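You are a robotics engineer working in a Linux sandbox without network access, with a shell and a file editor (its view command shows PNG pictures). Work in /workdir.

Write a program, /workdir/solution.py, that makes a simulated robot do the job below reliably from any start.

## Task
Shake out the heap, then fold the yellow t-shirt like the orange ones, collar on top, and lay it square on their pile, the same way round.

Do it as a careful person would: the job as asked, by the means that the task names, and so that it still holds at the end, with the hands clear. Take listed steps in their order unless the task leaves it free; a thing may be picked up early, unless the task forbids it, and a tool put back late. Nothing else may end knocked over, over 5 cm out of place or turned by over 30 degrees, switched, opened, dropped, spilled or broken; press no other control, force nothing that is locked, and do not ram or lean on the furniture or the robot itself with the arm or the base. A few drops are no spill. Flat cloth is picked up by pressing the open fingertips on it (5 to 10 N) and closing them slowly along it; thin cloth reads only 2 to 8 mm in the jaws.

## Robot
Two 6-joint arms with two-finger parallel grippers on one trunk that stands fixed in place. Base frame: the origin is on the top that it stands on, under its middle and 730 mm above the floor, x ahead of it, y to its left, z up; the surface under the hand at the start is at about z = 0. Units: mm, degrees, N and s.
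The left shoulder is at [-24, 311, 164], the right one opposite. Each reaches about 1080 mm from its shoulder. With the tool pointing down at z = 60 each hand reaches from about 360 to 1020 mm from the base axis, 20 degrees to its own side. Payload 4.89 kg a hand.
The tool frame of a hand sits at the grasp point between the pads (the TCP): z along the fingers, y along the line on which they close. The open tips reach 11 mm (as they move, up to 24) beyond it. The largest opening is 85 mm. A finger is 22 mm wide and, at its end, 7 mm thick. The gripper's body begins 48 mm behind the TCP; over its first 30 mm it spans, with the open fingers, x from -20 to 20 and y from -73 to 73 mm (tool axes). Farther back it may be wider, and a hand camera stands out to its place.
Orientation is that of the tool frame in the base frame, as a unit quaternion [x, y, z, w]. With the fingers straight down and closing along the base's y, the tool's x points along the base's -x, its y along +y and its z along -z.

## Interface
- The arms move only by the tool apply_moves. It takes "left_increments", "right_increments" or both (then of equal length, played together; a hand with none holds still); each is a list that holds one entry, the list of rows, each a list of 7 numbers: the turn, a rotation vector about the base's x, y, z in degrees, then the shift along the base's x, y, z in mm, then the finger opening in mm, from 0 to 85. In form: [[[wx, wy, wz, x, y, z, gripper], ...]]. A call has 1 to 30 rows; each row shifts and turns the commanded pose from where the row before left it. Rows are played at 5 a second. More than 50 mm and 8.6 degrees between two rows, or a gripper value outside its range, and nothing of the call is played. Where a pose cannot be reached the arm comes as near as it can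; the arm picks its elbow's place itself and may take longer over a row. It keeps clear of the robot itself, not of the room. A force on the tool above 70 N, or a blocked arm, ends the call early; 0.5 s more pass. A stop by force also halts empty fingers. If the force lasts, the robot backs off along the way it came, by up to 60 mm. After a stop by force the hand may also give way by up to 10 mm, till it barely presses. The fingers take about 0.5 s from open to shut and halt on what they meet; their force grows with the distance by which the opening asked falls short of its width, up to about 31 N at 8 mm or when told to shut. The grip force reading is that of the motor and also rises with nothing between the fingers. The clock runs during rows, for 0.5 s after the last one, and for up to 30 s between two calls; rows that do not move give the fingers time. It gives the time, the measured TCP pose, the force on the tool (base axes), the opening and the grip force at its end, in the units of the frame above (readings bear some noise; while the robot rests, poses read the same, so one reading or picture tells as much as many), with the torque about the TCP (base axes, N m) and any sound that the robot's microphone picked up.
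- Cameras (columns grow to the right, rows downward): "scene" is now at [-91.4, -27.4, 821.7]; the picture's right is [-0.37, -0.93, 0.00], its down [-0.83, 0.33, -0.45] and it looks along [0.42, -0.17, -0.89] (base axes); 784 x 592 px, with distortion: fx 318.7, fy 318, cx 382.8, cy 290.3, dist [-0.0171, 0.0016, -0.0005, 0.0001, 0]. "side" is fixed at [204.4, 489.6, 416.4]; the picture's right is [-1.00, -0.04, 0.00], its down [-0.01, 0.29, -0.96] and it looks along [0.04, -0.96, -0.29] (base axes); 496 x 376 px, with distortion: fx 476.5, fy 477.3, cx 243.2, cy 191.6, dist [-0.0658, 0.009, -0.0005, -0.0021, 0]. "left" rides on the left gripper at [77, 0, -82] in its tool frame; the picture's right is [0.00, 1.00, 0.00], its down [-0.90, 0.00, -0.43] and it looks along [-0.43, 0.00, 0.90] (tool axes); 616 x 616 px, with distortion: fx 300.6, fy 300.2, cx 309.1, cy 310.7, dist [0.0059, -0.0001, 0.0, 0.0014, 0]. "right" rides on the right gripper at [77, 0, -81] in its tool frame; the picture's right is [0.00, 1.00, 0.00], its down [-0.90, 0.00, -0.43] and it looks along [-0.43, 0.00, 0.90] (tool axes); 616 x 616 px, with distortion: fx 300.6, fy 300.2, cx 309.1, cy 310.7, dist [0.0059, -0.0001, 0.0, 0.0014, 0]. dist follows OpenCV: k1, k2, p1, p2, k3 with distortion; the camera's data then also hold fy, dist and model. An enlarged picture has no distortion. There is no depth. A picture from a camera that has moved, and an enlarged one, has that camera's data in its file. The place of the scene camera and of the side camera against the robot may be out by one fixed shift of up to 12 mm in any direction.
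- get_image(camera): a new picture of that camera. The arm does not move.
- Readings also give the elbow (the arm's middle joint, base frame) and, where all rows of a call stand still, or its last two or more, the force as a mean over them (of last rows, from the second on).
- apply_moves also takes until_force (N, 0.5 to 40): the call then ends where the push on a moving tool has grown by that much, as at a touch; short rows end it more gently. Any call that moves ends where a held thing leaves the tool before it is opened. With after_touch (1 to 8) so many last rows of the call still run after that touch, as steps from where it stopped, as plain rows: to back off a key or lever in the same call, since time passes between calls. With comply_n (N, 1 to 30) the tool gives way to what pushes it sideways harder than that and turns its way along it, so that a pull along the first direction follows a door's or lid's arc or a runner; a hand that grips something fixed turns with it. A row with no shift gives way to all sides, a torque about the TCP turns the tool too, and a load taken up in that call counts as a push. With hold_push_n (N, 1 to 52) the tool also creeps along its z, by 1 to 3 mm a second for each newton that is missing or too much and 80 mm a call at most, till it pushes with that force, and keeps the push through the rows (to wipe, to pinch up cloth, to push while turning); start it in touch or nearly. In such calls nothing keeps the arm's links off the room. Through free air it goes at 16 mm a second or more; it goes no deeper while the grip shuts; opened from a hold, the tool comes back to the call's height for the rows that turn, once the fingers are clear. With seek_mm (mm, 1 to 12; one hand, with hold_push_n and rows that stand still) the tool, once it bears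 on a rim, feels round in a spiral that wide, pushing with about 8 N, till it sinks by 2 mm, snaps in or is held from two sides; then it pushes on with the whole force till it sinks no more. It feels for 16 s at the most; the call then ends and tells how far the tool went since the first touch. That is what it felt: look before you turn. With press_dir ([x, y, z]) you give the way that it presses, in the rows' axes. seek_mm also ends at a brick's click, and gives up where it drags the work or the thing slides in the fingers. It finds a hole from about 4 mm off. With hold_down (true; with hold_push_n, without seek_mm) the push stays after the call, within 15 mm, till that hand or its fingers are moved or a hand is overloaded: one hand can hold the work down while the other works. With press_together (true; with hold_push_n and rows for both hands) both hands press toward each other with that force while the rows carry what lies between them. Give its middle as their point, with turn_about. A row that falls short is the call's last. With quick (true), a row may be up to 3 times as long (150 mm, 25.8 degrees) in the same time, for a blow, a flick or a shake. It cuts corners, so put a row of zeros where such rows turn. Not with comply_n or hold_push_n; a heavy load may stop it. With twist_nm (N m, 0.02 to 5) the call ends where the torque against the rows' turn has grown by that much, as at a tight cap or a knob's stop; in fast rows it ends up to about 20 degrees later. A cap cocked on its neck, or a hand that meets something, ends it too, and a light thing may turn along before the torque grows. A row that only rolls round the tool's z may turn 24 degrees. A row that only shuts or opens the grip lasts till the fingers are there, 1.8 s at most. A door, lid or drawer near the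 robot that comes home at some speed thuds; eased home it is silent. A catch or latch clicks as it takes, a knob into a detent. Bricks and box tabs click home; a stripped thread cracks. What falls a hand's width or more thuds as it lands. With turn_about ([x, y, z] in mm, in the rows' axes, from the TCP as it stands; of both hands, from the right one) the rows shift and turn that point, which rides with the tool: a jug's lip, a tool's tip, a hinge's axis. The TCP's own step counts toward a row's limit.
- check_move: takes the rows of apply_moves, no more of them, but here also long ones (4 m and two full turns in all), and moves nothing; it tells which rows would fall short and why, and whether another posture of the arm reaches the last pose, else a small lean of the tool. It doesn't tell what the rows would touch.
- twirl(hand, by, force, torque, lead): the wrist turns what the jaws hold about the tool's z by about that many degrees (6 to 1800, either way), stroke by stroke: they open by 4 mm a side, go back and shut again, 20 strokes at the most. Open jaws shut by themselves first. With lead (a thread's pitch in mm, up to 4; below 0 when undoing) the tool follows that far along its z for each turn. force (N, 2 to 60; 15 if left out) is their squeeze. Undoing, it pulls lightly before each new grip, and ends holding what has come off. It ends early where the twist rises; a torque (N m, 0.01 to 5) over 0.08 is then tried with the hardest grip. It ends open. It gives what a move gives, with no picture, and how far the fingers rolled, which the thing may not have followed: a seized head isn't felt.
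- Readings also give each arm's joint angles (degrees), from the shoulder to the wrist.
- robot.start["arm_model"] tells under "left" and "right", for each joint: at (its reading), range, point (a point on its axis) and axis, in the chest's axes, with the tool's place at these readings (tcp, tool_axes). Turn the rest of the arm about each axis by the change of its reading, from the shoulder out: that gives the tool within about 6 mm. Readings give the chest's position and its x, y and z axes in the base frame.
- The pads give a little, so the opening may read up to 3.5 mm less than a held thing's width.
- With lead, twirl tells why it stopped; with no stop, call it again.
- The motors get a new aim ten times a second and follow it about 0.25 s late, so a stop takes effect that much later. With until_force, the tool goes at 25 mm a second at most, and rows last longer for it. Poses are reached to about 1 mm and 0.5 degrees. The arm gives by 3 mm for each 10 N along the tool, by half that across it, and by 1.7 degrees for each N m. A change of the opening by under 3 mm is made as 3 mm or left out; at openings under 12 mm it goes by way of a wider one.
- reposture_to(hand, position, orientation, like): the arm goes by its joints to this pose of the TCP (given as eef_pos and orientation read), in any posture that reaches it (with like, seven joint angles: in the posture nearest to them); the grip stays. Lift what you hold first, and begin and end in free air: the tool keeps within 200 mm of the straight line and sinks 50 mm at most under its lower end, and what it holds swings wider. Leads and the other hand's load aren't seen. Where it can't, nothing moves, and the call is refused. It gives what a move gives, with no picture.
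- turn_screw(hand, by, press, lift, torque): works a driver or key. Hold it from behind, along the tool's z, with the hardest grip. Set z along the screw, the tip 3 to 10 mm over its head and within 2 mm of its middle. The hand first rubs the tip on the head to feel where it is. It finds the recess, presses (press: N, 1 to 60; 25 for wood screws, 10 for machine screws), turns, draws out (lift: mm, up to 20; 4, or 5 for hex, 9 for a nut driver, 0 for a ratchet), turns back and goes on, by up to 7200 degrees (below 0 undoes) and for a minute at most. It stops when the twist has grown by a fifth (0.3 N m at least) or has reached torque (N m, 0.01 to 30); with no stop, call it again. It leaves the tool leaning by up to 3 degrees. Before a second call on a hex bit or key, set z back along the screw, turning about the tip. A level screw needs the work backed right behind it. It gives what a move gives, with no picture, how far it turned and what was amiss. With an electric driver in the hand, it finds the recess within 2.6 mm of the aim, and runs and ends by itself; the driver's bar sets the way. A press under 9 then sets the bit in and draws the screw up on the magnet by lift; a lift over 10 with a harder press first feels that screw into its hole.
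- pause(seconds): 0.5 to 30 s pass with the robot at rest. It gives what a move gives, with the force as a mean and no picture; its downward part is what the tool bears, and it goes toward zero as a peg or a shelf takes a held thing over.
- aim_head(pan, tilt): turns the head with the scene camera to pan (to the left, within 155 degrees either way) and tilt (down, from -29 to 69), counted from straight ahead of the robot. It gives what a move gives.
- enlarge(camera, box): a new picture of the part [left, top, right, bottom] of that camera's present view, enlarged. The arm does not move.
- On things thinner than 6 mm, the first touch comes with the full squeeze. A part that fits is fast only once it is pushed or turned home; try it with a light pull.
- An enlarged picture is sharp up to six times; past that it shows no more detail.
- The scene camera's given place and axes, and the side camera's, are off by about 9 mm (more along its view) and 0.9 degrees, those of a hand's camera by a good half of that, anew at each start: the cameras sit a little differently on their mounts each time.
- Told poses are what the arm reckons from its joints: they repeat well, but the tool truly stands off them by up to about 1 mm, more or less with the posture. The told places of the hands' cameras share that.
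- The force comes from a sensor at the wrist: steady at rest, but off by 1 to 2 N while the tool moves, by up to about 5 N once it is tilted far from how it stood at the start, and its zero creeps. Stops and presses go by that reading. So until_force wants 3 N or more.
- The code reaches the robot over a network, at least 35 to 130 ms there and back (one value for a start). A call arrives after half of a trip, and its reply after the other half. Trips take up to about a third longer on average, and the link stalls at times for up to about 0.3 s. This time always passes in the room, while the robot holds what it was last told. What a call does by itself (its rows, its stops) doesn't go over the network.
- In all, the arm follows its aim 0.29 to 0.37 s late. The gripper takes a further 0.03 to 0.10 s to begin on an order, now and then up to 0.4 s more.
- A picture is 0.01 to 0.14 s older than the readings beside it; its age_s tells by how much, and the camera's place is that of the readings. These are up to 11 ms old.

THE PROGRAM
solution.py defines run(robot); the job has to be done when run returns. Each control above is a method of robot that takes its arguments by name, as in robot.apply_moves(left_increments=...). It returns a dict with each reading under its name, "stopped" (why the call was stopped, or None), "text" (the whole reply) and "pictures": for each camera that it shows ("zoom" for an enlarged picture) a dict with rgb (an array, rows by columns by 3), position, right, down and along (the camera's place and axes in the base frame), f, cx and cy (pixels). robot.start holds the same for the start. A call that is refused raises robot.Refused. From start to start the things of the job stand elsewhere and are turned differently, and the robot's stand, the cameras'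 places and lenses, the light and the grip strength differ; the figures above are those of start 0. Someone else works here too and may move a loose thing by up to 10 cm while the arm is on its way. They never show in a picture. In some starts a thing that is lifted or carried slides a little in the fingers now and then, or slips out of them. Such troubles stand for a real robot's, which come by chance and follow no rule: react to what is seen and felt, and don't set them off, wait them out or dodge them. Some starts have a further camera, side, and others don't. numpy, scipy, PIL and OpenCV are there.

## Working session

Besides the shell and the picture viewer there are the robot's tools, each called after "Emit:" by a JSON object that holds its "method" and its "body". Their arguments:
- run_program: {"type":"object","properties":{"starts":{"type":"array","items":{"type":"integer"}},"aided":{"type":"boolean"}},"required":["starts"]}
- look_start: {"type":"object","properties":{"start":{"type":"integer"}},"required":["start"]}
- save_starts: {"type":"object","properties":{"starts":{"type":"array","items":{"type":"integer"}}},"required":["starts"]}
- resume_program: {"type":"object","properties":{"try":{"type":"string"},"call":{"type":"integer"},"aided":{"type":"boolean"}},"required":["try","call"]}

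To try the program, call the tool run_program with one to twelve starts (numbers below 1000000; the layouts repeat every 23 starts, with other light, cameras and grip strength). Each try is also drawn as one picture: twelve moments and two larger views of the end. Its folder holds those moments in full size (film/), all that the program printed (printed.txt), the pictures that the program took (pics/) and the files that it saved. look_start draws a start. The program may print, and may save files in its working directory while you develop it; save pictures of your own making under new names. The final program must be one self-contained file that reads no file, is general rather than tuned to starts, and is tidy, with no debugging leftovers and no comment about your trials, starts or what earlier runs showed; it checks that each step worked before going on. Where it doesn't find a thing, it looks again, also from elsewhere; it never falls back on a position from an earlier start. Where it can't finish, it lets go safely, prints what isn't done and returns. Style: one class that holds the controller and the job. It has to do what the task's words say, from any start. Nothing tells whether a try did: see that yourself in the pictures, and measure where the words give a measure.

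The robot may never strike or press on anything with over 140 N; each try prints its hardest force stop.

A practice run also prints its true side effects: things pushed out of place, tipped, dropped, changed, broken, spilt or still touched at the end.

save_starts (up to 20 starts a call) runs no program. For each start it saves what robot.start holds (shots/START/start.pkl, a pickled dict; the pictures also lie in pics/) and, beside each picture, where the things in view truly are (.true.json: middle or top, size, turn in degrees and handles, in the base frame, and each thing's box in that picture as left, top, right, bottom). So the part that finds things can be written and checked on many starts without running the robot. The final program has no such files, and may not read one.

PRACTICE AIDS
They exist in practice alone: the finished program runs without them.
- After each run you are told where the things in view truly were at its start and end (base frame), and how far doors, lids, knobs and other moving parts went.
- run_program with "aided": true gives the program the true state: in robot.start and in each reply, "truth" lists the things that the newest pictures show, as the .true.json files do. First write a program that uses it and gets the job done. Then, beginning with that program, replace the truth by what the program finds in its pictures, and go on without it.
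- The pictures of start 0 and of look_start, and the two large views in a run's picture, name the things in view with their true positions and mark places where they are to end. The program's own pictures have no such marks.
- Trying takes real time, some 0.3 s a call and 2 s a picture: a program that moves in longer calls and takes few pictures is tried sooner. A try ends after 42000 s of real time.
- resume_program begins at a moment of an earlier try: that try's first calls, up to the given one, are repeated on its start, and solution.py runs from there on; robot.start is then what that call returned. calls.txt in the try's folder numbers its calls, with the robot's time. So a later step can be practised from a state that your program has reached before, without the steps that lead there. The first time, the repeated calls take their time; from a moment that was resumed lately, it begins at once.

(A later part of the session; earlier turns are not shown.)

```bash
cd /workdir; cat dev/head.py dev/ctl.py
```

```text
"""Shake out the yellow t-shirt, fold it like the orange ones and lay it on their pile."""
import contextlib
import itertools
import math
from collections import namedtuple

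import cv2
import numpy as np
from scipy import ndimage
from scipy.spatial.transform import Rotation

HANDS = ("left", "right")
SIDE = {"left": 1, "right": -1}
OTHER = {"left": "right", "right": "left"}
DOWN = np.diag([-1.0, 1.0, -1.0])   # tool axes with the fingers down, closing along y
ROW_TIME = 0.2
OPENING = 40.0                      # of the fingers for a pinch, mm
TIP = 24.0                          # shut fingertips beyond the TCP, mm

# Arm dimensions, mm.
UPPER_ARM, FOREARM, WRIST_SIDE, WRIST_AHEAD, WRIST_TO_TCP = 425.0, 392.0, 134.0, 100.0, 242.0
ROLL = 158.0                        # the last joint is kept within so many degrees of its middle

# Top view of the table: base-frame place of its first pixel, mm per pixel, size.
MAP_X, MAP_Y, MAP_STEP, MAP_SHAPE = 760.0, 620.0, 2.0, (480, 720)

# The flat shirt, mm: across from its middle line and along from the hem. Half of the outline and its corners.
PATTERN = np.array([(0, 0), (168, 0), (175, 286), (216, 266), (279, 352), (220, 400), (156, 436),
                    (74, 468), (60, 481), (0, 471)], float)
CORNERS = {"hem": (PATTERN[1], (0.7, -0.7)), "sleeve": (PATTERN[4], (1.0, 0.1))}     # place and way out
SUN, SUN_RADIUS = 340.0, 30.0       # the white disc of the motif, on the middle line
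COLLAR, LENGTH = PATTERN[8]         # a tip of the collar
UPPER_SLEEVE = 195.0                # from the middle line to where a side is held for laying the shirt out
INSET = 18.0                        # a pinch lies this far inside a corner
HEM, REACH = PATTERN[1, 0], PATTERN[:, 0].max()    # from the middle line to a hem corner and to a sleeve's tip
PLEAT, WAIST_PLEAT = 18.0, 28.0     # this much cloth stands up between the fingers; in the wide pinch at the waist

TAPER = 20.0                        # the hem end is folded this much narrower, so that it stays under the shoulders
WAIST_INSET = 42.0                  # the pinches at the waist lie this far inside the folded sides

PILE_TOP = 47.0
PILE_RIM = np.array([10.0, 8.0])    # the pile's rounded ends and sides reach this far beyond the box that is fitted
PILE_SKEW = 2.5                     # that box is turned by so many degrees from the top shirt's middle line
LOOSE, STRIP, PACKET = 4.0, 9.0, PILE_TOP + 13      # the stages of the shirt, by the height of its outline
TIME_LIMIT, REDO_LIMIT = 750.0, 450.0               # s; after the second, a shirt on the pile is left there

# Where to pinch, the yaws that the hand may have there (the best first), the way out to the cloth's edge,
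# the hand's turn to come and the tilts it may have.
Grasp = namedtuple("Grasp", "place yaws out turn tilts", defaults=(np.zeros(2), 0.0, range(-50, 51, 10)))
# Both hands level: the middle and the heading of the line from the right one to the left one, its length and height;
# the speed and least number of rows on the way there; how much the hands should lean inward and forward.
Bar = namedtuple("Bar", "middle line span z speed rows inward forward", defaults=(400.0, 1, 0.0, 0.0))
# Masks of the shirt and of its motif in the top view, and the place of the motif's sun if all of it shows.
Shirt = namedtuple("Shirt", "mask motif sun")
# A shoulder in the right hand and the hem in the left: whether on the fold line, and toward which x the sleeve will hang.
Hold = namedtuple("Hold", "grasps on_line way")
# The box round a folded shirt, with the heading of its collar end; what juts out of its ends and sides;
# how far the collar is from its middle line.
Box = namedtuple("Box", "middle angle size jutting collar")


class Trouble(Exception):
    """A step did not work out; the job goes on from a fresh look."""


class NoWay(Trouble):
    """The planner found no free way; nothing has moved."""


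def unit(v):
    v = np.asarray(v, float)
    return v / np.maximum(np.linalg.norm(v, axis=-1, keepdims=True), 1e-9)


def heading(v):
    return math.degrees(math.atan2(v[1], v[0]))


def direction(degrees):
    return np.array([math.cos(math.radians(degrees)), math.sin(math.radians(degrees))])


def wrap(degrees):
    return (degrees + 180.0) % 360.0 - 180.0


def turned(degrees):
    """The rows ahead and left of a frame with this heading."""
    return np.stack([direction(degrees), direction(degrees + 90)])


def closing_along(*headings):
    """The yaws at which the fingers close along these headings."""
    return [wrap(line + quarter) for line in headings for quarter in (90, -90)]


def stop(xy=None, z=None, yaw=None, lean=None, grip=None, speed=400.0, rows=1, wish=None, firm=0.0):
    """A waypoint of the fingertips; what is left out stays.

    The planner picks a missing lean near the wish, and firm holds it there about the line on which the fingers close.
    """
    return dict(xy=xy, z=z, yaw=yaw, lean=lean, grip=grip, speed=speed, rows=rows, wish=wish, firm=firm)


class ShirtFolder:
    def __init__(self, robot):
        self.robot = robot
        self.state = dict(robot.start)
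        chest = np.array(self.state["chest position"], float)
        self.shoulder = {h: chest + self.state["arm_model"][h]["point"][0] for h in HANDS}
        self.grip = {h: 85.0 if self.gap(h) > 80 else self.gap(h) for h in HANDS}
        self.camera_error = {h: np.zeros(2) for h in HANDS}     # of what it sees on the table, at yaw 0
        self.wall_x, self.wall_y = np.inf, -np.inf
        self.obstacles = {}             # name -> (middle, radius, height)
        self.pile = None                # middle, heading of the collar end, length and width
        self.stage = LOOSE
        self.repeats = self.refolds = self.setbacks = 0
        self.chance = np.random.default_rng(0)
        steps = np.arange(-80.0, 81.0, 10.0)
        leans = np.stack(np.meshgrid(steps, steps), -1).reshape(-1, 2)
        self.leans = leans[np.linalg.norm(leans, axis=1) <= 81]
        rows, cols = np.indices(MAP_SHAPE)
        self.map_xy = self.to_table(np.stack([cols, rows], -1))

    # ---------------------------------------------------------------- readings

    def call(self, name, **arguments):
        reply = getattr(self.robot, name)(**arguments)
        self.state.update(reply)
        return reply

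    def gap(self, hand):
        return float(self.state[hand + "_finger_gap"])

    def force(self, hand):
        return np.array(self.state[hand + "_force"], float)

    def pose(self, hand):
        """Fingertip place, yaw and lean of a hand as one vector."""
        axes = Rotation.from_quat(self.state[hand + "_orientation"]).as_matrix()
        along = axes[:, 2]
        lean = unit(along[:2]) * math.degrees(math.acos(np.clip(-along[2], -1, 1)))
        flat = self.axes(np.array([0, 0, 0, 0, *lean])).T @ axes
        yaw = -math.degrees(math.atan2(flat[1, 0], flat[0, 0]))
        tcp = np.array(self.state[hand + "_eef_pos"])
        facing = self.facing(hand, tcp - WRIST_TO_TCP * along)
        return np.array([*(tcp + TIP * along), facing + wrap(yaw - facing), *lean])

    # ---------------------------------------------------------------- arm model

    @staticmethod
    def axes(poses):
        """Tool axes for poses (x, y, z, yaw, lean to x, lean to y)."""
        flat = np.radians(np.reshape(poses, (-1, 6)))
        zero = np.zeros(len(flat))
        lean = Rotation.from_rotvec(np.stack([flat[:, 5], -flat[:, 4], zero], 1))
        yaw = Rotation.from_rotvec(np.stack([zero, zero, flat[:, 3]], 1))
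        return ((lean * yaw).as_matrix() @ DOWN).reshape(np.shape(poses)[:-1] + (3, 3))

    def facing(self, hand, wrist):
        """The yaw at which the last joint is in the middle of its range, with the wrist over a place."""
        out = wrist[:2] - self.shoulder[hand][:2]
        offset = math.degrees(math.asin(min(WRIST_SIDE / np.linalg.norm(out), 1)))
        return heading(out) + SIDE[hand] * offset

    def arm(self, hand, poses):
        """Balls that cover the arm at these poses, their radii, and how far the joints are from their ends."""
        mirror = np.array([1.0, -SIDE[hand], 1.0])
        axes = self.axes(poses) * mirror[:, None]
        x, y, z = axes[..., 0], axes[..., 1], axes[..., 2]
        base, tip = self.shoulder[hand] * mirror, poses[..., :3] * mirror
        wrist = tip - (WRIST_TO_TCP + TIP) * z
        out = wrist - base
        radius = np.hypot(out[..., 0], out[..., 1])
        pan = np.arctan2(out[..., 1], out[..., 0]) - np.arcsin(WRIST_SIDE / np.maximum(radius, WRIST_SIDE + 1))
        zero = np.zeros_like(pan)
        ahead = np.stack([np.cos(pan), np.sin(pan), zero], -1)
        side = np.stack([-np.sin(pan), np.cos(pan), zero], -1)
        link = unit(np.cross(z, side))
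        knee = wrist - WRIST_AHEAD * link
        far, high = ((knee - base) * ahead).sum(-1), knee[..., 2] - base[2]
        span = np.hypot(far, high)
        cosine = (UPPER_ARM ** 2 + span ** 2 - FOREARM ** 2) / (2 * UPPER_ARM * np.maximum(span, 1))
        rise = np.arctan2(high, far) + np.arccos(np.clip(cosine, -1, 1))
        elbow = base + UPPER_ARM * (np.cos(rise)[..., None] * ahead + np.sin(rise)[..., None] * [0, 0, 1])
        cuff = knee - 127 * side
        roll = np.degrees(np.arctan2((np.cross(link, -x) * z).sum(-1), -(link * x).sum(-1)))
        balls = [(tip - 45 * z, 28), (tip - 90 * z + 38 * y, 26), (tip - 90 * z - 38 * y, 26),
                 (tip + 77 * x - 106 * z, 24), (tip - 145 * z, 48),
                 (wrist + 55 * z, 44), (wrist - 20 * z, 50), (knee - 15 * link, 48), (knee - 64 * side, 44),
                 (cuff - 15 * side, 48), (0.75 * cuff + 0.25 * elbow, 42), (0.5 * cuff + 0.5 * elbow, 44),
                 (0.25 * cuff + 0.75 * elbow, 44), (elbow + 10 * side, 64), (elbow + 150 * side, 102),
                 (0.33 * base + 0.67 * elbow + 138 * side, 58), (0.67 * base + 0.33 * elbow + 138 * side, 58),
                 (base + 150 * side, 98), (base + 0 * side, 96), (base + 0 * side - [0, 0, 130], 82)]
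        room = np.stack([UPPER_ARM + FOREARM - span, span - 135, radius - WRIST_SIDE - 10,
                         6 * (168 - np.abs(roll)), 300 * (0.9 - np.abs((z * side).sum(-1)))], -1)
        centres = np.stack([b[0] for b in balls], -2) * mirror
        return centres.astype(np.float32), np.array([b[1] for b in balls], np.float32), room

    @staticmethod
    def ball_gaps(a, a_radii, b, b_radii):
        square = (a * a).sum(-1)[..., :, None] + (b * b).sum(-1)[..., None, :] - 2 * a @ np.swapaxes(b, -1, -2)
        gaps = np.sqrt(np.maximum(square, 0)) - a_radii[:, None] - b_radii
        return gaps.reshape(gaps.shape[:-2] + (-1,))

    def crowding(self, hand, poses, other=None):
        """Cost of poses by their nearness to walls, things, the robot and the joints' ends; and the least gap."""
        balls, radii, room = self.arm(hand, poses)
        moving, size = balls[..., :17, :], radii[:17]
        gaps = [room, self.wall_x - moving[..., 0] - size, moving[..., 1] - self.wall_y - size,
                moving[..., 1:, 2] - size[1:] + 10,
                np.concatenate([self.ball_gaps(balls[..., :7, :], radii[:7], balls[..., 10:17, :], radii[10:17]) - 20,
                                self.ball_gaps(balls[..., :10, :], radii[:10], balls[..., 17:, :], radii[17:])], -1)]
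        mast = [8.0, 0.0] + np.clip(moving[..., 2:3] - 100, 0, 800) * [-0.16, 0.0]
        gaps.append(np.linalg.norm(moving[..., :2] - mast, axis=-1) - size - 22)
        for middle, radius, height in self.obstacles.values():
            beside = np.linalg.norm(moving[..., :2] - middle, axis=-1) - radius
            gaps.append(np.maximum(beside, moving[..., 2] - height) - size + 15)
        if other is not None:
            other_balls, other_radii, _ = self.arm(OTHER[hand], other)
            gaps.append(self.ball_gaps(balls[..., :15, :], radii[:15], other_balls[..., :18, :], other_radii[:18]) - 3)
        self.parts = gaps  # DEV
        gaps = np.concatenate(gaps, -1)
        return (np.maximum(35 - gaps, 0) ** 2 + 10 * np.maximum(5 - gaps, 0) ** 2).sum(-1), gaps.min(-1)

    # ---------------------------------------------------------------- moving

    def timetable(self, routes):
        """Rows (pose, opening, wished lean, its weights) of the hands through their waypoints; free leans are NaN."""
        now = {h: np.array([*self.pose(h), self.grip[h], *self.pose(h)[4:6], 0.02, routes[h][0]["firm"]]) for h in routes}
        table = {h: [now[h].copy()] for h in routes}
        for index in range(max(map(len, routes.values()))):
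            goals, count = {}, 1
            for hand, route in routes.items():
                point = route[index] if index < len(route) else stop(lean=None if np.isnan(now[hand][4]) else now[hand][4:6])
                goal = now[hand].copy()
                goal[4:6], goal[7:] = np.nan, (0, 0, 0.02 if point["wish"] is None else 0.4, point["firm"])
                for key, part in (("xy", slice(0, 2)), ("z", 2), ("yaw", 3), ("lean", slice(4, 6)), ("grip", 6),
                                  ("lean", slice(7, 9)), ("wish", slice(7, 9))):
                    if point[key] is not None:
                        goal[part] = point[key]
                change = goal - now[hand]
                count = max(count, point["rows"], math.ceil(abs(change[3]) / 20 - 0.1),
                            math.ceil(np.linalg.norm(change[:3]) / (point["speed"] * ROW_TIME) - 0.1))
                goals[hand] = goal
            for hand, goal in goals.items():
                rows = now[hand] + np.outer(np.arange(1, count + 1) / count, goal - now[hand])
                if not np.abs(goal[4:6] - now[hand][4:6]).max() < 3:
                    rows[:, 4:6] = np.nan
                rows[-1] = goal
                table[hand].extend(rows)
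                now[hand] = goal
        return {h: np.array(rows) for h, rows in table.items()}

    def choose_leans(self, hand, rows, other):
        """Fill the free leans of a hand's rows with the smoothest ones that keep the arm clear."""
        free = np.isnan(rows[:, 4])
        if not free.any():
            return rows
        options = np.repeat(rows[:, None, :6], len(self.leans), 1)
        options[free, :, 4:6] = self.leans + (rows[free, None, 7:9] + 5) % 10 - 5
        cost = np.zeros(options.shape[:2])
        cost[free] = self.crowding(hand, options[free], None if other is None else other[free, None, :6])[0]
        off = options[..., 4:6] - rows[:, None, 7:9]
        sideways = (off * np.array([direction(yaw) for yaw in rows[:, 3]])[:, None]).sum(-1)
        cost += rows[:, 9:10] * (off ** 2).sum(-1) + rows[:, 10:] * sideways ** 2
        total, came_from = cost[0], []
        for i in range(1, len(rows)):
            a, b = options[i, :, 4:6], options[i - 1, :, 4:6]
            steps = total + 0.6 * ((a * a).sum(1)[:, None] + (b * b).sum(1) - 2 * a @ b.T)
            came_from.append(steps.argmin(1))
            total = cost[i] + steps.min(1)
        picks = [int(total.argmin())]
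        for back in reversed(came_from):
            picks.append(int(back[picks[-1]]))
        leans = options[np.arange(len(rows)), picks[::-1], 4:6]
        rows = rows.copy()
        rows[free, 4:6] = ndimage.convolve1d(leans, [0.25, 0.5, 0.25], axis=0, mode="nearest")[free]
        return rows

    def plan(self, routes):
        """Rows (pose and opening) for the hands that move, clear of the room and of each other."""
        table = self.timetable(routes)
        count = len(next(iter(table.values())))
        plan = {h: None if h in table else np.tile(self.pose(h), (count, 1)) for h in HANDS}
        for hand in list(table) + list(table)[:len(table) - 1]:
            plan[hand] = self.choose_leans(hand, table[hand], plan[OTHER[hand]])
        turns = np.max([np.linalg.norm(np.diff(plan[h][:, 3:6], axis=0), axis=1) for h in table], 0)
        times = np.concatenate([[0]] + [i + np.arange(1, n + 1) / n
                                        for i, n in enumerate(np.maximum(np.ceil(turns / 23), 1))])
        plan = {h: np.stack([np.interp(times, np.arange(count), c) for c in plan[h].T[:7]], 1) for h in HANDS}
        for hand in table:
            gaps = self.crowding(hand, plan[hand][:, :6], plan[OTHER[hand]][:, :6])[1]
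            self.check_gaps(hand, gaps, plan[hand])
        return {h: plan[h] for h in table}

    def check_gaps(self, hand, gaps, rows):
        if gaps.min() < min(gaps[0], 0) - 6:
            raise NoWay(f"no free way for the {hand} arm")

    def move(self, **routes):
        """Take the hands through their waypoints together."""
        plan, increments = self.plan(routes), {}
        for hand, rows in plan.items():
            axes = self.axes(rows[:, :6])
            tcp = rows[:, :3] - TIP * axes[:, :, 2]
            pressing = self.force(hand)[2]
            if pressing > 3:            # the commanded pose lies under the measured one
                tcp[0, 2] -= 0.3 * min(pressing, 20)
            turns = Rotation.from_matrix(axes[1:] @ np.swapaxes(axes[:-1], 1, 2)).as_rotvec(degrees=True)
            increments[hand] = np.column_stack([turns, np.diff(tcp, axis=0), np.clip(rows[1:, 6], 0, 85)])
        for first in range(0, len(increments[hand]), 30):
            stopped = self.play({h: rows[first:first + 30] for h, rows in increments.items()}, quick=True)
            miss = max(np.linalg.norm(self.pose(h)[:3] - rows[:first + 31][-1, :3]) for h, rows in plan.items())
            if stopped or miss > 14:
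                raise Trouble(f"a move ended early: {stopped or 'out of reach'}")

    def travel(self, routes):
        """Take empty hands through their waypoints: together, else one after the other."""
        for hands in (list(routes), list(routes)[:1], list(routes)[1:]):
            try:
                if hands:
                    self.move(**{h: routes[h] for h in hands})
                    break
            except NoWay:
                continue
        else:
            raise NoWay("no free way for the arms")
        if len(hands) < len(routes):
            self.move(**{h: route for h, route in routes.items() if h not in hands})

    def play(self, increments, **options):
        """Play rows as they are; tell why they were stopped, if they were."""
        rows = {h + "_increments": [np.round(part, 3).tolist()] for h, part in increments.items()}
        try:
            reply = self.call("apply_moves", **rows, **options)
        except self.robot.Refused as refusal:
            raise Trouble(f"a move was refused: {refusal}")
        self.grip.update({h: float(part[-1][6]) for h, part in increments.items()})
        return reply["stopped"]

    # ---------------------------------------------------------------- seeing

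    @staticmethod
    def to_table(pixels):
        pixels = np.asarray(pixels, float)
        return np.stack([MAP_X - MAP_STEP * pixels[..., 1], MAP_Y - MAP_STEP * pixels[..., 0]], -1)

    @staticmethod
    def to_map(points):
        points = np.asarray(points, float)
        return np.stack([MAP_Y - points[..., 1], MAP_X - points[..., 0]], -1) / MAP_STEP

    @staticmethod
    def project(picture, points):
        rays = np.asarray(points, np.float32) - picture["position"].astype(np.float32)
        rays = rays @ np.stack([picture["right"], picture["down"], picture["along"]], 1).astype(np.float32)
        depth = np.maximum(rays[..., 2], 1)
        x, y = np.clip(rays[..., 0] / depth, -2, 2), np.clip(rays[..., 1] / depth, -2, 2)
        k1, k2, p1, p2, _ = map(float, picture.get("dist", np.zeros(5)))
        r2 = x * x + y * y
        gain = 1 + k1 * r2 + k2 * r2 * r2
        u = x * gain + 2 * p1 * x * y + p2 * (r2 + 2 * x * x)
        v = y * gain + 2 * p2 * x * y + p1 * (r2 + 2 * y * y)
        return picture["f"] * u + picture["cx"], picture.get("fy", picture["f"]) * v + picture["cy"]

    def photograph(self, hand):
        """A hand camera's picture, with the first row that the fingers may hide."""
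        picture = dict(self.call("get_image", camera=hand)["pictures"][hand])
        pose = self.pose(hand)
        edge = pose[:3] + self.axes(pose) @ [12, 0, 0 if self.gap(hand) < 70 else -10]
        picture["last_row"] = float(self.project(picture, edge)[1]) - 8
        picture["position"] = picture["position"] - [*(self.camera_error[hand] @ turned(pose[3])), 0]
        return picture

    def top_view(self, picture, height=0.0):
        """Log colours of the plane at this height, seen from above, and where they are known."""
        u, v = self.project(picture, np.dstack([self.map_xy, np.full(MAP_SHAPE, height)]))
        rows, cols = picture["rgb"].shape[:2]
        known = (u > 1) & (u < cols - 2) & (v > 1) & (v < min(rows - 2, picture.get("last_row", rows)))
        rgb = cv2.GaussianBlur(picture["rgb"].astype(np.float32), (0, 0), 0.6)
        return np.log(cv2.remap(rgb, u, v, cv2.INTER_LINEAR) + 6), known

    def on_table(self, margin=0.0):
        return (self.map_xy[..., 0] < self.wall_x - margin) & (self.map_xy[..., 1] > self.wall_y + margin)

    def colours(self, picture, height=0.0):
        """Masks of the colours in a top view, told apart against the colour of the table."""
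        logs, known = self.top_view(picture, height)
        red, blue = logs[..., 0] - logs[..., 1], logs[..., 1] - logs[..., 2]
        hue, light = blue - 1.5 * red, logs[..., 1]
        known &= self.on_table(-4)
        wood = known & (hue < 0.1) & (red > 0.1) & (red < 0.42) & (self.map_xy[..., 0] > 100)
        if wood.sum() < 500:
            raise Trouble("the table is not in view")
        red, blue, hue, light = (c - np.median(c[wood][::7]) for c in (red, blue, hue, light))
        return dict(known=known, light=light,
                    yellow=known & (hue > 0.27) & (blue > 0.1) & (red > -0.32) & (light > -0.7),
                    green=known & (hue > 0.35) & (red <= -0.32) & (blue > -0.2) & (light > -0.7),
                    white=known & (light > 0.35) & (red < -0.15) & (blue <= 0.1),
                    orange=known & (red > 0.08) & (blue > 0.05) & (hue < 0.1) & (light + red > 0.3),
                    reddish=known & (red > 0.1) & (light > -0.9),
                    blue=known & (red < -0.36) & (blue < -0.42))

    @staticmethod
    def largest(mask):
        count, labels, stats, _ = cv2.connectedComponentsWithStats(mask.astype(np.uint8), connectivity=4)
        return labels == 1 + np.argmax(stats[1:, cv2.CC_STAT_AREA]) if count > 1 else np.zeros_like(mask)

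    @staticmethod
    def morph(mask, operation, size):
        disc = cv2.getStructuringElement(cv2.MORPH_ELLIPSE, (size, size))
        return cv2.morphologyEx(mask.astype(np.uint8), operation, disc) > 0

    @staticmethod
    def filled(mask):
        outlines, _ = cv2.findContours(mask.astype(np.uint8), cv2.RETR_EXTERNAL, cv2.CHAIN_APPROX_SIMPLE)
        return cv2.drawContours(np.zeros(mask.shape, np.uint8), outlines, -1, 1, -1) > 0

    @staticmethod
    def hull(mask):
        canvas = np.zeros(mask.shape, np.uint8)
        if mask.any():
            cv2.fillConvexPoly(canvas, cv2.convexHull(cv2.findNonZero(mask.astype(np.uint8))), 1)
        return canvas > 0

    def shirt_mask(self, colours):
        yellow = self.morph(colours["yellow"], cv2.MORPH_OPEN, 3)
        body = self.largest(self.morph(yellow | colours["green"], cv2.MORPH_CLOSE, 3))
        if (body & yellow).sum() * MAP_STEP ** 2 < 3000:
            raise Trouble("the yellow shirt is not in view")
        return self.filled(body)

    def outline(self, mask):
        outlines, _ = cv2.findContours(mask.astype(np.uint8), cv2.RETR_EXTERNAL, cv2.CHAIN_APPROX_NONE)
        return self.to_table(max(outlines, key=len)[:, 0])

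    # ---------------------------------------------------------------- pinching

    def pinch_poses(self, grasps, height, alone=False):
        """For each hand's grasp, the pose with most room; and the cost of these poses."""
        options = {}
        for hand, grasp in grasps.items():
            poses, costs = [], []
            for rank, yaw in enumerate(grasp.yaws):
                rolls = np.abs([yaw, yaw + grasp.turn]) * (len(grasp.yaws) > 1)
                place = grasp.place - 13 * abs(grasp.out @ direction(yaw + 90)) * grasp.out    # both fingers on the cloth
                for tilt in grasp.tilts:
                    poses.append([*place, height, yaw, *(tilt * direction(yaw))])
                    costs.append(120 * (rank // 2) + 0.4 * tilt ** 2 + 0.005 * (rolls ** 2).sum()
                                 + 0.02 * (np.maximum(rolls - 110, 0) ** 3).sum())
            poses = np.array(poses)
            costs = costs + self.crowding(hand, poses)[0] + 0.5 * self.crowding(hand, poses + [0, 0, 60, 0, 0, 0])[0]
            best = np.argsort(costs)[:32]
            options[hand] = poses[best], costs[best]
        if alone:
            return {hand: poses[best[0]]}, costs[best[0]]
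        for hand in HANDS:
            options.setdefault(hand, (self.pose(hand)[None], np.zeros(1)))
        (left, left_costs), (right, right_costs) = options["left"], options["right"]
        pairs = self.crowding("left", np.repeat(left[:, None], len(right), 1), right[None])[0]
        pairs += left_costs[:, None] + right_costs - self.crowding("left", left)[0][:, None]
        i, j = np.unravel_index(pairs.argmin(), pairs.shape)
        return {h: pose for h, pose in (("left", left[i]), ("right", right[j])) if h in grasps}, pairs[i, j]

    def approach(self, grasps, height, opening, clearance):
        """Bring the open fingertips just over their places: both together, else one after the other."""
        routes = {}
        for hand, pose in self.pinch_poses(grasps, height)[0].items():
            lean = pose[4:6]
            level = height + 2 + 11 * math.sin(math.radians(np.linalg.norm(lean)))
            routes[hand] = [stop(pose[:2], height + clearance, pose[3], grip=opening, speed=650, wish=lean),
                            stop(z=level + 14, lean=lean, speed=550), stop(z=level, lean=lean)]
        self.travel(routes)

    def over_pile(self, place):
        return np.linalg.norm(place - self.pile[0]) < 165

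    def pinch(self, grasps, height=0.0, opening=OPENING, clearance=110.0, push=7.0):
        """Press the open fingertips on the cloth at each hand's place and shut them slowly along it."""
        if any(self.over_pile(grasp.place) for grasp in grasps.values()):
            height = PILE_TOP + 20
        self.approach(grasps, height, opening, clearance)
        rows = np.zeros((4 + round(height / 3.5), 7))
        rows[:, 6] = opening
        closing = [[0, 0, 0, 0.6 * (-1) ** i, 0, 0, gap] for i, gap in enumerate(np.linspace(opening, 12, round(opening / 8))[1:])]
        self.play({h: np.vstack([rows, closing]) for h in grasps}, hold_push_n=push)
        self.play({h: np.array([[0, 0, 0, 0, 0, 0, 0], [0, 0, 0, 0, 0, 12, 0]], float) for h in grasps})
        self.check_hold(*grasps)

    def holds(self, hand):
        return self.grip[hand] == 0 and 1.0 < self.gap(hand) < 30

    def check_hold(self, *hands):
        for hand in hands:
            if not self.holds(hand):
                raise Trouble(f"the {hand} hand holds no cloth")
```

```bash
cd /workdir; cat dev/job.py
```

```text
    # ---------------------------------------------------------------- looking

    def withdrawal(self, hand):
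        """Waypoints that open a hand and draw it back and up from where it is."""
        pose = self.pose(hand)
        if pose[2] > 200 and self.grip[hand] > 0:
            return [stop(lean=pose[4:6])] * 3
        back = pose[:3] - 25 * self.axes(pose)[:, 2]
        return [stop(lean=pose[4:6], grip=max(self.grip[hand], 34.0), rows=2), stop(back[:2], back[2] + 15, wish=pose[4:6]),
                stop(z=max(back[2] + 70, 140), speed=550)]

    def aside(self, hand):
        """A waypoint out of the other hand's way."""
        return stop((self.wall_x - 330, self.wall_y + 1030) if hand == "left" else (self.wall_x - 230, self.wall_y + 250),
                    430, 0, speed=600)

    def go_and_look(self):
        """Let go, and take the right hand over the work place and the left one over the pile."""
        over_pile = self.pile[0] + [30, -35] if self.pile else (self.wall_x - 345, self.wall_y + 840)
        views = {"left": stop(over_pile, 430, 0, grip=85, speed=650, wish=(0, 0)),
                 "right": stop((self.wall_x - 250, self.wall_y + 400), 450, 0, grip=85, speed=650, wish=(0, 0))}
        busy = any(self.pose(h)[2] < 200 or self.grip[h] == 0 for h in HANDS)
        try:
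            self.move(**{h: self.withdrawal(h) * busy + [views[h]] for h in HANDS})
        except NoWay:
            self.travel({h: self.withdrawal(h) for h in HANDS})
            self.travel({h: [views[h]] for h in HANDS})

    def search(self, finder, *hands):
        """What a finder makes of a hand's picture; if nothing, it looks again from other places."""
        starts = {h: self.pose(h) for h in hands}
        for shift, hand in itertools.product((None, (-50, -70, 60), (-70, 70, 60), (30, 0, 80)), hands):
            try:
                if shift:
                    place = starts[hand][:3] + np.multiply(shift, [1, SIDE[hand], 1])
                    self.move(**{hand: [stop(place[:2], place[2], wish=(shift[0] / 5, 0))]})
                return finder(self.photograph(hand))
            except Trouble as trouble:
                reason = trouble
        raise reason

    def find_shirt(self, picture, height):
        colours = self.colours(picture, height)
        mask = self.shirt_mask(colours)
        unseen = ~colours["known"] & self.on_table(4)
        if (self.morph(mask, cv2.MORPH_DILATE, 5) & unseen).sum() > 60:
            raise Trouble("the yellow shirt is not in full view")
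        inside = self.morph(mask, cv2.MORPH_ERODE, 7)
        sun = self.map_xy[self.largest(colours["white"] & inside)]
        self.note("sun", len(sun) * MAP_STEP ** 2 / (math.pi * SUN_RADIUS ** 2))  # DEV
        whole = len(sun) * MAP_STEP ** 2 > 0.6 * math.pi * SUN_RADIUS ** 2
        return Shirt(mask, (colours["green"] | colours["white"]) & inside, sun.mean(0) if whole else None)

    def keep_pile(self, picture):
        """Note where the pile and the other heap are in a picture."""
        self.find_other_heap(picture)
        self.pile = self.find_pile(picture)
        self.obstacles["pile"] = (self.pile[0], 145.0, PILE_TOP)

    def align_camera(self, hand, place):
        """Look down on a thing with the hand turned two opposite ways: half the shift seen is what the camera sits off."""
        views, first = [], self.facing(hand, place) - 90
        for yaw, size in ((first, 150), (first + 180, 120)):
            self.travel({OTHER[hand]: [self.aside(OTHER[hand])],
                         hand: [stop(place + 65 * direction(yaw), 440, yaw, grip=85, speed=650, wish=(0, 0))]})
            logs = self.top_view(self.photograph(hand), 35.0)[0]
            views.append(cv2.getRectSubPix(logs[..., 0] - logs[..., 2], (size, size), tuple(self.to_map(place))))
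        _, likeness, _, at = cv2.minMaxLoc(cv2.matchTemplate(*views, cv2.TM_CCOEFF_NORMED))
        if likeness > 0.8:
            self.camera_error[hand] = turned(first) @ (self.to_table(at) - self.to_table([15, 15])) / 2

    def survey(self):
        """Find the walls and the pile, and align the hands' cameras."""
        self.call("aim_head", pan=-15, tilt=55)
        self.find_walls([self.robot.start["pictures"][h] for h in HANDS])
        self.go_and_look()
        self.search(self.keep_pile, "left", "right")
        heap = self.search(lambda picture: self.find_shirt(picture, 30.0), "right").mask
        for hand, place in (("left", self.pile[0]), ("right", self.map_xy[heap].mean(0))):
            with contextlib.suppress(Trouble):
                self.align_camera(hand, place)

    # ---------------------------------------------------------------- carrying with both hands

    def hand_line(self):
        """Middle, heading and length of the line from the right hand to the left one."""
        left, right = self.pose("left")[:2], self.pose("right")[:2]
        return (left + right) / 2, heading(left - right), np.linalg.norm(left - right)

    def follow(self, hand, path, line, yaw, tilt):
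        """A hand's poses at the bars of a path, when it starts on a line with this yaw and inward tilt."""
        poses, side = [], SIDE[hand]
        for bar, turn in zip(path, np.cumsum(wrap(np.diff([line] + [bar.line for bar in path])))):
            place = bar.middle + side * bar.span / 2 * direction(bar.line)
            lean = [-side * (tilt + bar.inward), -bar.forward] @ turned(bar.line)
            facing = self.facing(hand, place - (WRIST_TO_TCP + TIP) * np.sin(np.radians(lean)))
            poses.append([*place, bar.z, np.clip(yaw + turn, facing - ROLL, facing + ROLL), *lean])
        return np.array(poses)

    def carry(self, path, tilts=None):
        """Take both hands, with the cloth between them, through a list of bars; with tilts, they keep their leans."""
        line, routes = self.hand_line()[1], {}
        for hand in HANDS:
            poses = self.follow(hand, path, line, self.pose(hand)[3], tilts[hand] if tilts else 0.0)
            routes[hand] = [stop(pose[:2], bar.z, pose[3], speed=bar.speed, rows=bar.rows, wish=pose[4:6] if tilts else None,
                                 firm=5.0 if tilts and not bar.forward else 0.0) for bar, pose in zip(path, poses)]
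        self.move(**routes)
        self.check_hold(*HANDS)

    def hang(self, middle, height):
        """Lift the shirt with both hands side by side and pull it taut between them; return their span."""
        start, line, span = self.hand_line()
        turn = wrap(90 - line)
        self.carry([Bar(start + part * (middle - start), line + part * turn, span - 15, 100 + math.sqrt(part) * (height - 100), 500)
                    for part in np.linspace(0, 1, 2 + int(abs(turn) / 30))])
        rows = np.zeros((20, 7))
        for _ in range(2):
            rows[:, 4] = min(5.0, (600 - self.hand_line()[2]) / 40)
            if self.play({"left": rows, "right": -rows}, until_force=3.5) or self.hand_line()[2] > 590:
                break
        self.check_hold(*HANDS)
        return self.hand_line()[2] - 12

    # ---------------------------------------------------------------- shaking out

    @staticmethod
    def corner_grasp(tip, out):
        return Grasp(tip - INSET * out, closing_along(*(heading(out) + 90 + skew for skew in (0, -25, 25, -50, 50, 90))), out)

    def choose_tip(self, mask, match):
        """The grasp for the right hand alone: best a sleeve's tip, then a corner beside a long fold, then any sharp tip."""
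        cloth = self.map_xy[self.morph(mask, cv2.MORPH_ERODE, 5)]
        middle = cloth[np.linalg.norm(cloth - cloth.mean(0), axis=1).argmin()]
        end = cloth[np.linalg.norm(cloth - middle, axis=1).argmax()]
        fold = cloth[np.linalg.norm(cloth - end, axis=1).argmax()] - end
        tips = []
        for tip, out, fill in self.find_tips(mask):
            beside = np.linalg.norm(fold) > 430 and abs((tip - end) @ direction(heading(fold) + 90)) > 160
            tips.append((3 * fill - np.linalg.norm(tip - middle) / 400 - beside, tip, out))
        if match and match["score"] > 450:
            sleeves = (self.find_corner(mask, match, "sleeve", side) for side in (-1, 1))
            tips += [(-3 * sure, tip, out) for tip, out, sure in filter(None, sleeves)]
        options = [(cost, self.corner_grasp(tip, out)) for cost, tip, out in tips
                   if np.linalg.norm(tip - self.pile[0]) > 200] + [(3.0, Grasp(middle, closing_along(0, 90)))]
        return min(options, key=lambda option: option[0] + 0.3 * self.setbacks * self.chance.random()
                   + self.pinch_poses({"right": option[1]}, 0.0, alone=True)[1] / 4000)[1]

    def shake_and_string_out(self):
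        """Shake the shirt in the right hand and draw it out in a line; return its far tip, way out and length."""
        lane, end = self.wall_x - 135, self.wall_y + 120
        route = [stop(z=480 if self.over_pile(self.pose("right")[:2]) else 170), stop((lane - 60, end + 490), 590, speed=550)]
        route += [stop(z=z, speed=700) for z in (590, 480, 480, 590, 590, 480, 480, 590)]
        route += [stop((lane, end + ahead), z, speed=speed, rows=rows)      # it swings out and lands at full length
                  for ahead, z, speed, rows in ((625, 585, 250, 3), (625, 585, 250, 2), (485, 390, 650, 2), (0, 30, 450, 1))]
        watch = stop((self.wall_x - 230, end + 500), 400, 0, grip=85, speed=600)
        self.move(right=route, left=[self.aside("left")] * (len(route) - 1) + [watch])
        self.check_hold("right")
        mask = self.shirt_mask(self.colours(self.photograph("left"), 6.0))
        here = self.pose("right")[:2]
        tips = self.find_tips(mask)
        if not tips:
            raise Trouble("no corner of the shirt sticks out")
        tip, out, _ = max(tips, key=lambda found: np.linalg.norm(found[0] - here))
        return tip, out, np.linalg.norm(tip - here)

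    def shake_out(self, mask, match):
        """Shake the shirt by one tip after another till it hangs full length, then lay it out by both ends.

        From a sleeve the opposite hem corner hangs lowest, and the other way round.
        """
        grasp = self.choose_tip(mask, match)
        if grasp.place[1] > self.pose("left")[1] - 200:
            self.move(left=[self.aside("left")])
        for enough in (500, 490, 475, 460, 445, 420):
            self.pinch({"right": grasp}, clearance=150.0)
            tip, out, length = self.shake_and_string_out()
            grasp = self.corner_grasp(tip, out)
            if length > enough:
                break
            self.move(right=self.withdrawal("right"), left=[self.aside("left")])
        else:
            raise Trouble("the shirt stays tangled")
        self.pinch({"left": grasp})
        self.spread(min(self.wall_y + 500, self.pile[0][1] - 310), 440, lambda: 1)

    def spread(self, y, height, choose_way):
        """Shake the shirt between both hands, swing it out and lay it down, away from the robot (1) or toward it (-1)."""
        near, far = max(self.wall_x - 420, 205), self.wall_x - 55
        span = self.hang(np.array([near + 130, y]), height)
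        way = choose_way()
        first, last = (near, far)[::way]
        path = [(first + 130 * way, height, 100, 1)] + [(first + 130 * way, height - dip, 700, 1) for dip in (90, 90, 0, 0)]
        path += [(first, min(height, 530), 700, 2), (first + 10 * way, min(far - near + 10, height - 160), 750, 2),
                 (last - 50 * way, 70, 420, 1), (last, 20, 250, 1)]
        self.carry([Bar(np.array([x, y]), 90.0, span, z, speed, rows) for x, z, speed, rows in path])

    def way_for_face_up(self, guess):
        """The way to lay down a shirt that hangs by one side: away from the robot if its head sees the motif's hills."""
        picture = self.call("get_image", camera="scene")["pictures"]["scene"]
        right, left = self.pose("right")[:3], self.pose("left")[:3]
        along, down = np.meshgrid(np.arange(0.1, 0.6, 0.01), np.arange(100.0, 340.0, 4.0))
        u, v = self.project(picture, right + along[..., None] * (left - right) - down[..., None] * [0, 0, 1])
        logs = np.log(cv2.remap(picture["rgb"].astype(np.float32), u, v, cv2.INTER_LINEAR) + 6)
        red, blue = logs[..., 0] - logs[..., 1], logs[..., 1] - logs[..., 2]
        yellow = blue > 0.5
        self.note("face", guess, yellow.mean(), ((red < np.median(red) - 0.25) & (blue > 0.1)).mean())  # DEV
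        if yellow.mean() < 0.7:
            return guess
        return 1 if ((red < np.median(red[yellow]) - 0.25) & (blue > 0.1)).mean() > 0.004 else -1

    # ---------------------------------------------------------------- folding

    def fold_plan(self):
        """For each hand, how far from the shirt's middle line it takes hold, and how wide it folds the shirt."""
        width = float(np.clip(self.pile[2][1] + 10, 207, 214))
        return {hand: (wide / 2 - 6, wide) for hand, wide in (("right", width), ("left", width - TAPER))}

    def work_y(self):
        """The middle of a shirt that lies across before the robot, beside the pile."""
        return float(np.clip(self.pile[0][1] - 400, self.wall_y + 320, self.shoulder["right"][1] + 230))

    def is_cloth(self, mask, points):
        cols, rows = np.clip(np.rint(self.to_map(points)).astype(int), 0, np.subtract(MAP_SHAPE[::-1], 1)).T
        return mask[rows, cols]

    def edge_point(self, mask, place, out):
        """A place just inside the cloth's edge on the line through a place, going outward; None if no edge is near."""
        points = place + np.outer(np.arange(-40.0, 26.0), out)
        cloth = self.is_cloth(mask, points)
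        return points[np.flatnonzero(cloth).max()] - 16 * out if cloth[0] and not cloth[-1] else None

    def collar_tip(self, shirt, axes, side):
        """The collar's tip on one side of a shirt that lies face up; None if no edge is near its place."""
        edge = self.outline(shirt.mask)
        near = edge[np.linalg.norm(edge - shirt.sun - [side * COLLAR, LENGTH - SUN] @ axes, axis=1) < 45]
        return near[(near @ ([0.15 * side, 1] @ axes)).argmax()] if len(near) else None

    def fold_grasps(self, shirt, match, side):
        """Grasps at the hem and the shoulder on one side's fold line and how sure they are, if that side lies open and face up."""
        if shirt.sun is None:
            return None
        halves = {hand: line for hand, (line, _) in self.fold_plan().items()}
        (corner, local), fit = self.refit(match, np.array([side * HEM, 0.0]), (20 * side, -5), (180 * side, 130))
        middle_line = shirt.sun - corner + side * HEM * local[0]
        _, axes = self.frame(shirt.sun, heading(middle_line))
        tip = self.collar_tip(shirt, axes, side)
        if tip is None:
            return None
        shoulder = self.edge_point(shirt.mask, tip + [side * (halves["right"] - COLLAR), -22] @ axes, axes[1])
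        hem = self.edge_point(shirt.mask, corner - side * (HEM - halves["left"]) * local[0], -local[1])
        self.note("fits", side, fit, np.linalg.norm(middle_line), wrap(heading(axes[1]) - heading(local[1])), shoulder, hem, (tip - shirt.sun) @ axes.T)  # DEV
        if shoulder is None or hem is None or fit < 0.55 or abs(np.linalg.norm(middle_line) - SUN) > 28:
            return None
        outside = shirt.sun + np.array([[side * 146, 62], [side * 161, 0]]) @ axes
        if axes[1] @ local[1] < 0.97 or abs(axes[0, 0]) < 0.85 or not self.is_cloth(shirt.mask, outside).all():
            return None
        closings = closing_along(*(heading(axes[0]) + skew for skew in (0, -10, 10, -20, 20)))
        return Grasp(hem, closings), Grasp(shoulder, closings), fit + 2.5 + (shoulder - shirt.sun) @ axes[1] / 100

    def side_grasps(self, mask, match, side):
        """Grasps at the hem corner and the sleeve of one side and how sure they are, if both lie free."""
        corner, sleeve = (self.find_corner(mask, match, kind, side) for kind in ("hem", "sleeve"))
        if corner is None:
            return None
        place = np.array([side * UPPER_SLEEVE, np.interp(UPPER_SLEEVE, *PATTERN[7:3:-1].T)])
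        (point, local), fit = self.refit(match, place, (40 * side, 300), (285 * side, 490))
        upper = self.edge_point(mask, point, local[1])
        if fit > 0.56 and upper is not None:
            closings = closing_along(*(heading(local[0]) - 25 * side + skew for skew in (0, -25, 25, -50, 50, 90)))
            return self.corner_grasp(*corner[:2]), Grasp(upper, closings, local[1]), corner[2] + fit
        return sleeve and (self.corner_grasp(*corner[:2]), self.corner_grasp(*sleeve[:2]), corner[2] + sleeve[2])

    def side_hold(self, shirt, match):
        """The best hold of one side of the shirt that the arms can take, if any."""
        best, most = None, 0.0
        for side, on_line in itertools.product((-1, 1), (True, False)):
            found = self.fold_grasps(shirt, match, side) if on_line else self.side_grasps(shirt.mask, match, side)
            if not found:
                continue
            hem, top, sure = found
            turn = wrap(90 - heading(hem.place - top.place))
            if abs(turn) > 145 or self.over_pile(hem.place) or self.over_pile(top.place):
                continue
            grasps = {"left": hem._replace(turn=turn), "right": top._replace(turn=turn)}
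            merit = sure - self.pinch_poses(grasps, 0.0)[1] / 6000
            self.note("side", side, hem.place.round(), top.place.round(), on_line, sure, merit, turn)  # DEV
            if merit > most:
                outward = side * direction(heading(match["frame"][1][0]) + turn)
                best, most = Hold(grasps, on_line, 1 if outward[0] > 0 else -1), merit
        return best

    def fold_sides(self, way):
        """Held along one fold line, its sleeve hangs behind; lay down the other sleeve, turn back and lay the body over it."""
        y, plan = self.work_y(), self.fold_plan()
        line, width = plan["right"]
        crease = self.wall_x - np.clip(self.wall_x - 420, 80, 115) - (width if way > 0 else 0)
        flap = REACH + line - width
        span = self.hang(np.array([crease + way * (flap + 15), y]), REACH + line - PLEAT + 25)
        routes = {}
        for hand in HANDS:
            body = plan[hand][1] - PLEAT
            path = [(flap + 5, body + flap + 12, 200, 1), (-10, body, 200, 1), (-10, body, 200, 2), (50, body - 35, 200, 1),
                    (body - 43, 62, 200, 1), (body - 2, 14, 150, 1)]
            routes[hand] = [stop((crease + way * ahead, y + SIDE[hand] * span / 2), z, speed=speed, rows=rows)
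                            for ahead, z, speed, rows in path]
        self.stage = STRIP
        self.move(**routes)
        self.check_hold(*HANDS)

    def measure(self, shirt, guess):
        """The box round a folded shirt whose collar end points about this way; None unless the collar is on top."""
        if shirt.sun is None:
            return None
        middle, angle, size = self.fit_box(shirt.mask, guess)
        axes = self.frame(middle, angle)[1]
        tips = [self.collar_tip(shirt, axes, side) for side in (-1, 1)]
        if any(tip is None for tip in tips):
            return None
        jutting = np.abs((self.outline(shirt.mask) - middle) @ turned(angle).T).max(0) - size / 2
        self.note("box", middle, angle, size, jutting, (np.mean(tips, 0) - middle) @ axes[0])  # DEV
        return Box(middle, angle, size, jutting, abs((np.mean(tips, 0) - middle) @ axes[0]))

    def is_neat(self, strip):
        """Whether a shirt with its sides folded under is fit for the pile; less is asked after each refolding."""
        size = [LENGTH - 8, self.fold_plan()["left"][1]]
        faults = np.array([*np.abs(strip.size - size), *strip.jutting, strip.collar])
        return (faults < np.multiply([30, 17, 20, 13, 16], 1 + 0.25 * self.refolds)).all()

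    def unfold(self, mask, strip):
        """Take a badly folded shirt by the corners of its far side and spread it out again."""
        edge = self.outline(mask)
        outs = {hand: direction(strip.angle + 90 + 45 * SIDE[hand]) for hand in HANDS}
        self.refolds += 1
        self.pinch({hand: self.corner_grasp(edge[(edge @ out).argmax()], out) for hand, out in outs.items()})
        self.spread(self.work_y(), 480, lambda: 1)

    # ---------------------------------------------------------------- stacking

    def way_to_pile(self, waist, line, span, length):
        """The bars that lift the shirt by its waist, turn it and lay it on the pile from the collar end."""
        middle, angle, _ = self.pile
        ahead, drop, inward = direction(angle), length / 2 - WAIST_PLEAT, 5.0
        end = middle - (length / 4 - WAIST_PLEAT + 2) * ahead
        first, top = end + (drop + 55) * ahead, PILE_TOP + drop + 30
        path = [Bar(waist, line, span, 50, 200), Bar(waist, line, span, drop + 15, 260, inward=inward)]
        path += [Bar(waist + part * (first - waist), line + part * wrap(angle + 90 - line), span, top, 260, inward=inward)
                 for part in (0.25, 0.5, 0.75, 1.0)]
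        return path + [Bar(first, angle + 90, span, top - 18, rows=4, inward=inward),
                       Bar(end + 140 * ahead, angle + 90, span, PILE_TOP + 125, 200, inward=inward),
                       Bar(end + 50 * ahead, angle + 90, span, PILE_TOP + 66, 200, inward=inward / 2, forward=15),
                       Bar(end, angle + 90, span, PILE_TOP + 20, 130, forward=15)]

    def waist_grasps(self, path):
        """Grasps square to the shirt at the first bar, tilted so that the arms have room all the way as they are."""
        path = [path[0]._replace(z=5)] + path
        line, tilts, poses = path[0].line, np.arange(-15, 31, 5), {}
        for hand in HANDS:      # the cameras point away from each other
            poses[hand] = np.array([self.follow(hand, path, line, line - 90 - 90 * SIDE[hand], tilt) for tilt in tilts])
        left, right = np.broadcast_arrays(poses["left"][:, None], poses["right"])
        costs = self.crowding("left", left, right)[0] + self.crowding("right", right, left)[0]
        costs = costs @ ([3.0] + [0.1 if bar.forward else 1.0 for bar in path[1:]]) + 0.5 * np.add.outer(tilts ** 2, tilts ** 2)
        picks = np.unravel_index(costs.argmin(), costs.shape)
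        self.note("waist", costs.min(), tilts[list(picks)])  # DEV
        return {h: Grasp(poses[h][pick, 0, :2], [poses[h][pick, 0, 3]], tilts=[tilts[pick]]) for h, pick in zip(HANDS, picks)}

    def stack(self, strip):
        """Lift the shirt by its waist, so that it hangs in two halves, and lay it on the pile, collar up."""
        self.search(self.keep_pile, "left", "right")
        waist, (length, width) = strip.middle + 3 * direction(strip.angle), strip.size
        span = max(width - 2 * WAIST_INSET, 100.0)
        grasps = self.waist_grasps(self.way_to_pile(waist, strip.angle + 90, span, length))
        self.pinch(grasps, 3.0, 2 * WAIST_PLEAT + 4, push=9.0)
        self.stage = LOOSE
        waist, line, span = self.hand_line()
        path, tilts = self.way_to_pile(waist, line, span + 3, length), {h: grasps[h].tilts[0] for h in HANDS}
        self.carry(path[:-3], tilts)
        self.carry(path[-3:], tilts)
        self.stage = PACKET

    def check_pile(self):
        """Look at the shirt on the pile from above; raise what is wrong with it."""
        def finder(picture):
            return self.find_shirt(picture, PACKET), self.colours(picture, PILE_TOP)["orange"]

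        self.go_and_look()
        middle, angle, size = self.pile
        shirt, orange = self.search(finder, "left")
        body = self.largest(self.morph(shirt.mask, cv2.MORPH_OPEN, 11))     # without the shirt's gleam on the arm
        shirt = shirt._replace(mask=self.largest(shirt.mask & self.morph(body, cv2.MORPH_DILATE, 7)))
        local = (self.outline(shirt.mask) - middle) @ turned(angle).T
        beyond = np.stack([-local.min(0), local.max(0)]) - size / 2 - PILE_RIM
        uncovered = self.morph(orange & ~self.morph(body, cv2.MORPH_DILATE, 27), cv2.MORPH_OPEN, 5)
        self.note("packet", beyond, uncovered.sum())  # DEV
        box = self.measure(shirt, angle)
        if max(np.abs(beyond).max(), np.abs(beyond.sum(0)).max()) > 25 or uncovered.sum() > 250:
            raise Trouble("the shirt does not lie square on the pile")
        if box is None or box.collar > 22 or (box.jutting > [18, 16]).any():
            raise Trouble("the shirt on the pile is not folded neatly")

    # ---------------------------------------------------------------- the job

    def set_down(self):
        """Bring whatever the hands still hold down to the table."""
        held = [h for h in HANDS if self.holds(h) and self.pose(h)[2] > 120]
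        if len(held) == 2:
            middle, line, span = self.hand_line()
            place = np.array([self.wall_x - 130, self.wall_y + 410])
            self.carry([Bar(middle, line, span - 10, 350), Bar(place - [130, 0], 90.0, span - 10, 350), Bar(place, 90.0, span - 10, 30)])
        elif held:
            hand, other = held[0], OTHER[held[0]]
            self.move(**{other: self.withdrawal(other) + [self.aside(other)]})
            self.move(**{hand: [stop(z=520), stop((self.wall_x - 170, self.wall_y + 620)),
                                stop((self.wall_x - 150, self.wall_y + 380), 40)]})

    def next_step(self):
        """Look at the shirt and do what it needs next; tell whether it has been laid on the pile."""
        self.go_and_look()
        if self.stage == LOOSE:
            with contextlib.suppress(Trouble):
                self.keep_pile(self.photograph("left"))
        shirt = self.search(lambda picture: self.find_shirt(picture, self.stage), "right", "left")
        self.repeats += 1
        strip = self.measure(shirt, -90.0) if self.stage == STRIP and self.repeats < 3 else None
        if strip and self.is_neat(strip):
            self.stack(strip)
            return True
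        self.stage = LOOSE
        if strip and strip.size[0] > 400:
            self.unfold(shirt.mask, strip)
            return False
        match = self.match_pattern(shirt)
        hold = self.side_hold(shirt, match) if match and match["score"] > 380 and self.repeats < 5 else None
        if hold is None:
            self.repeats = 0
            self.shake_out(shirt.mask, match)
            return False
        origin, axes = match["frame"]
        face_up = (np.linalg.norm(self.map_xy[shirt.motif] - origin - 325 * axes[1], axis=1) < 90).sum() > 25
        self.note("hold", hold[1:], face_up)  # DEV
        self.pinch(hold.grasps)
        if hold.on_line:
            self.fold_sides(hold.way)
            self.repeats = 0
        else:
            self.spread(self.work_y(), 560, lambda: self.way_for_face_up(hold.way if face_up else -hold.way))
        return False

    def work(self):
        """Do the job; tell what is not done, if anything."""
        undone = "the time has run out"
        while self.state["clock"] < TIME_LIMIT and self.setbacks < 15:
            stacked = False
            try:
                if self.pile is None:
                    self.survey()
                stacked = self.next_step()
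                if stacked:
                    self.check_pile()
                    return None
            except Trouble as trouble:
                self.note("TROUBLE", str(trouble))  # DEV
                undone = str(trouble)
                self.setbacks += 1
                if stacked and self.state["clock"] > REDO_LIMIT:
                    break
                with contextlib.suppress(Trouble):
                    self.set_down()
        return undone

    def run(self):
        undone = self.work()
        with contextlib.suppress(Trouble):
            self.go_and_look()
        if undone:
            print(f"The yellow t-shirt does not lie neatly folded on the pile: {undone}.")
```

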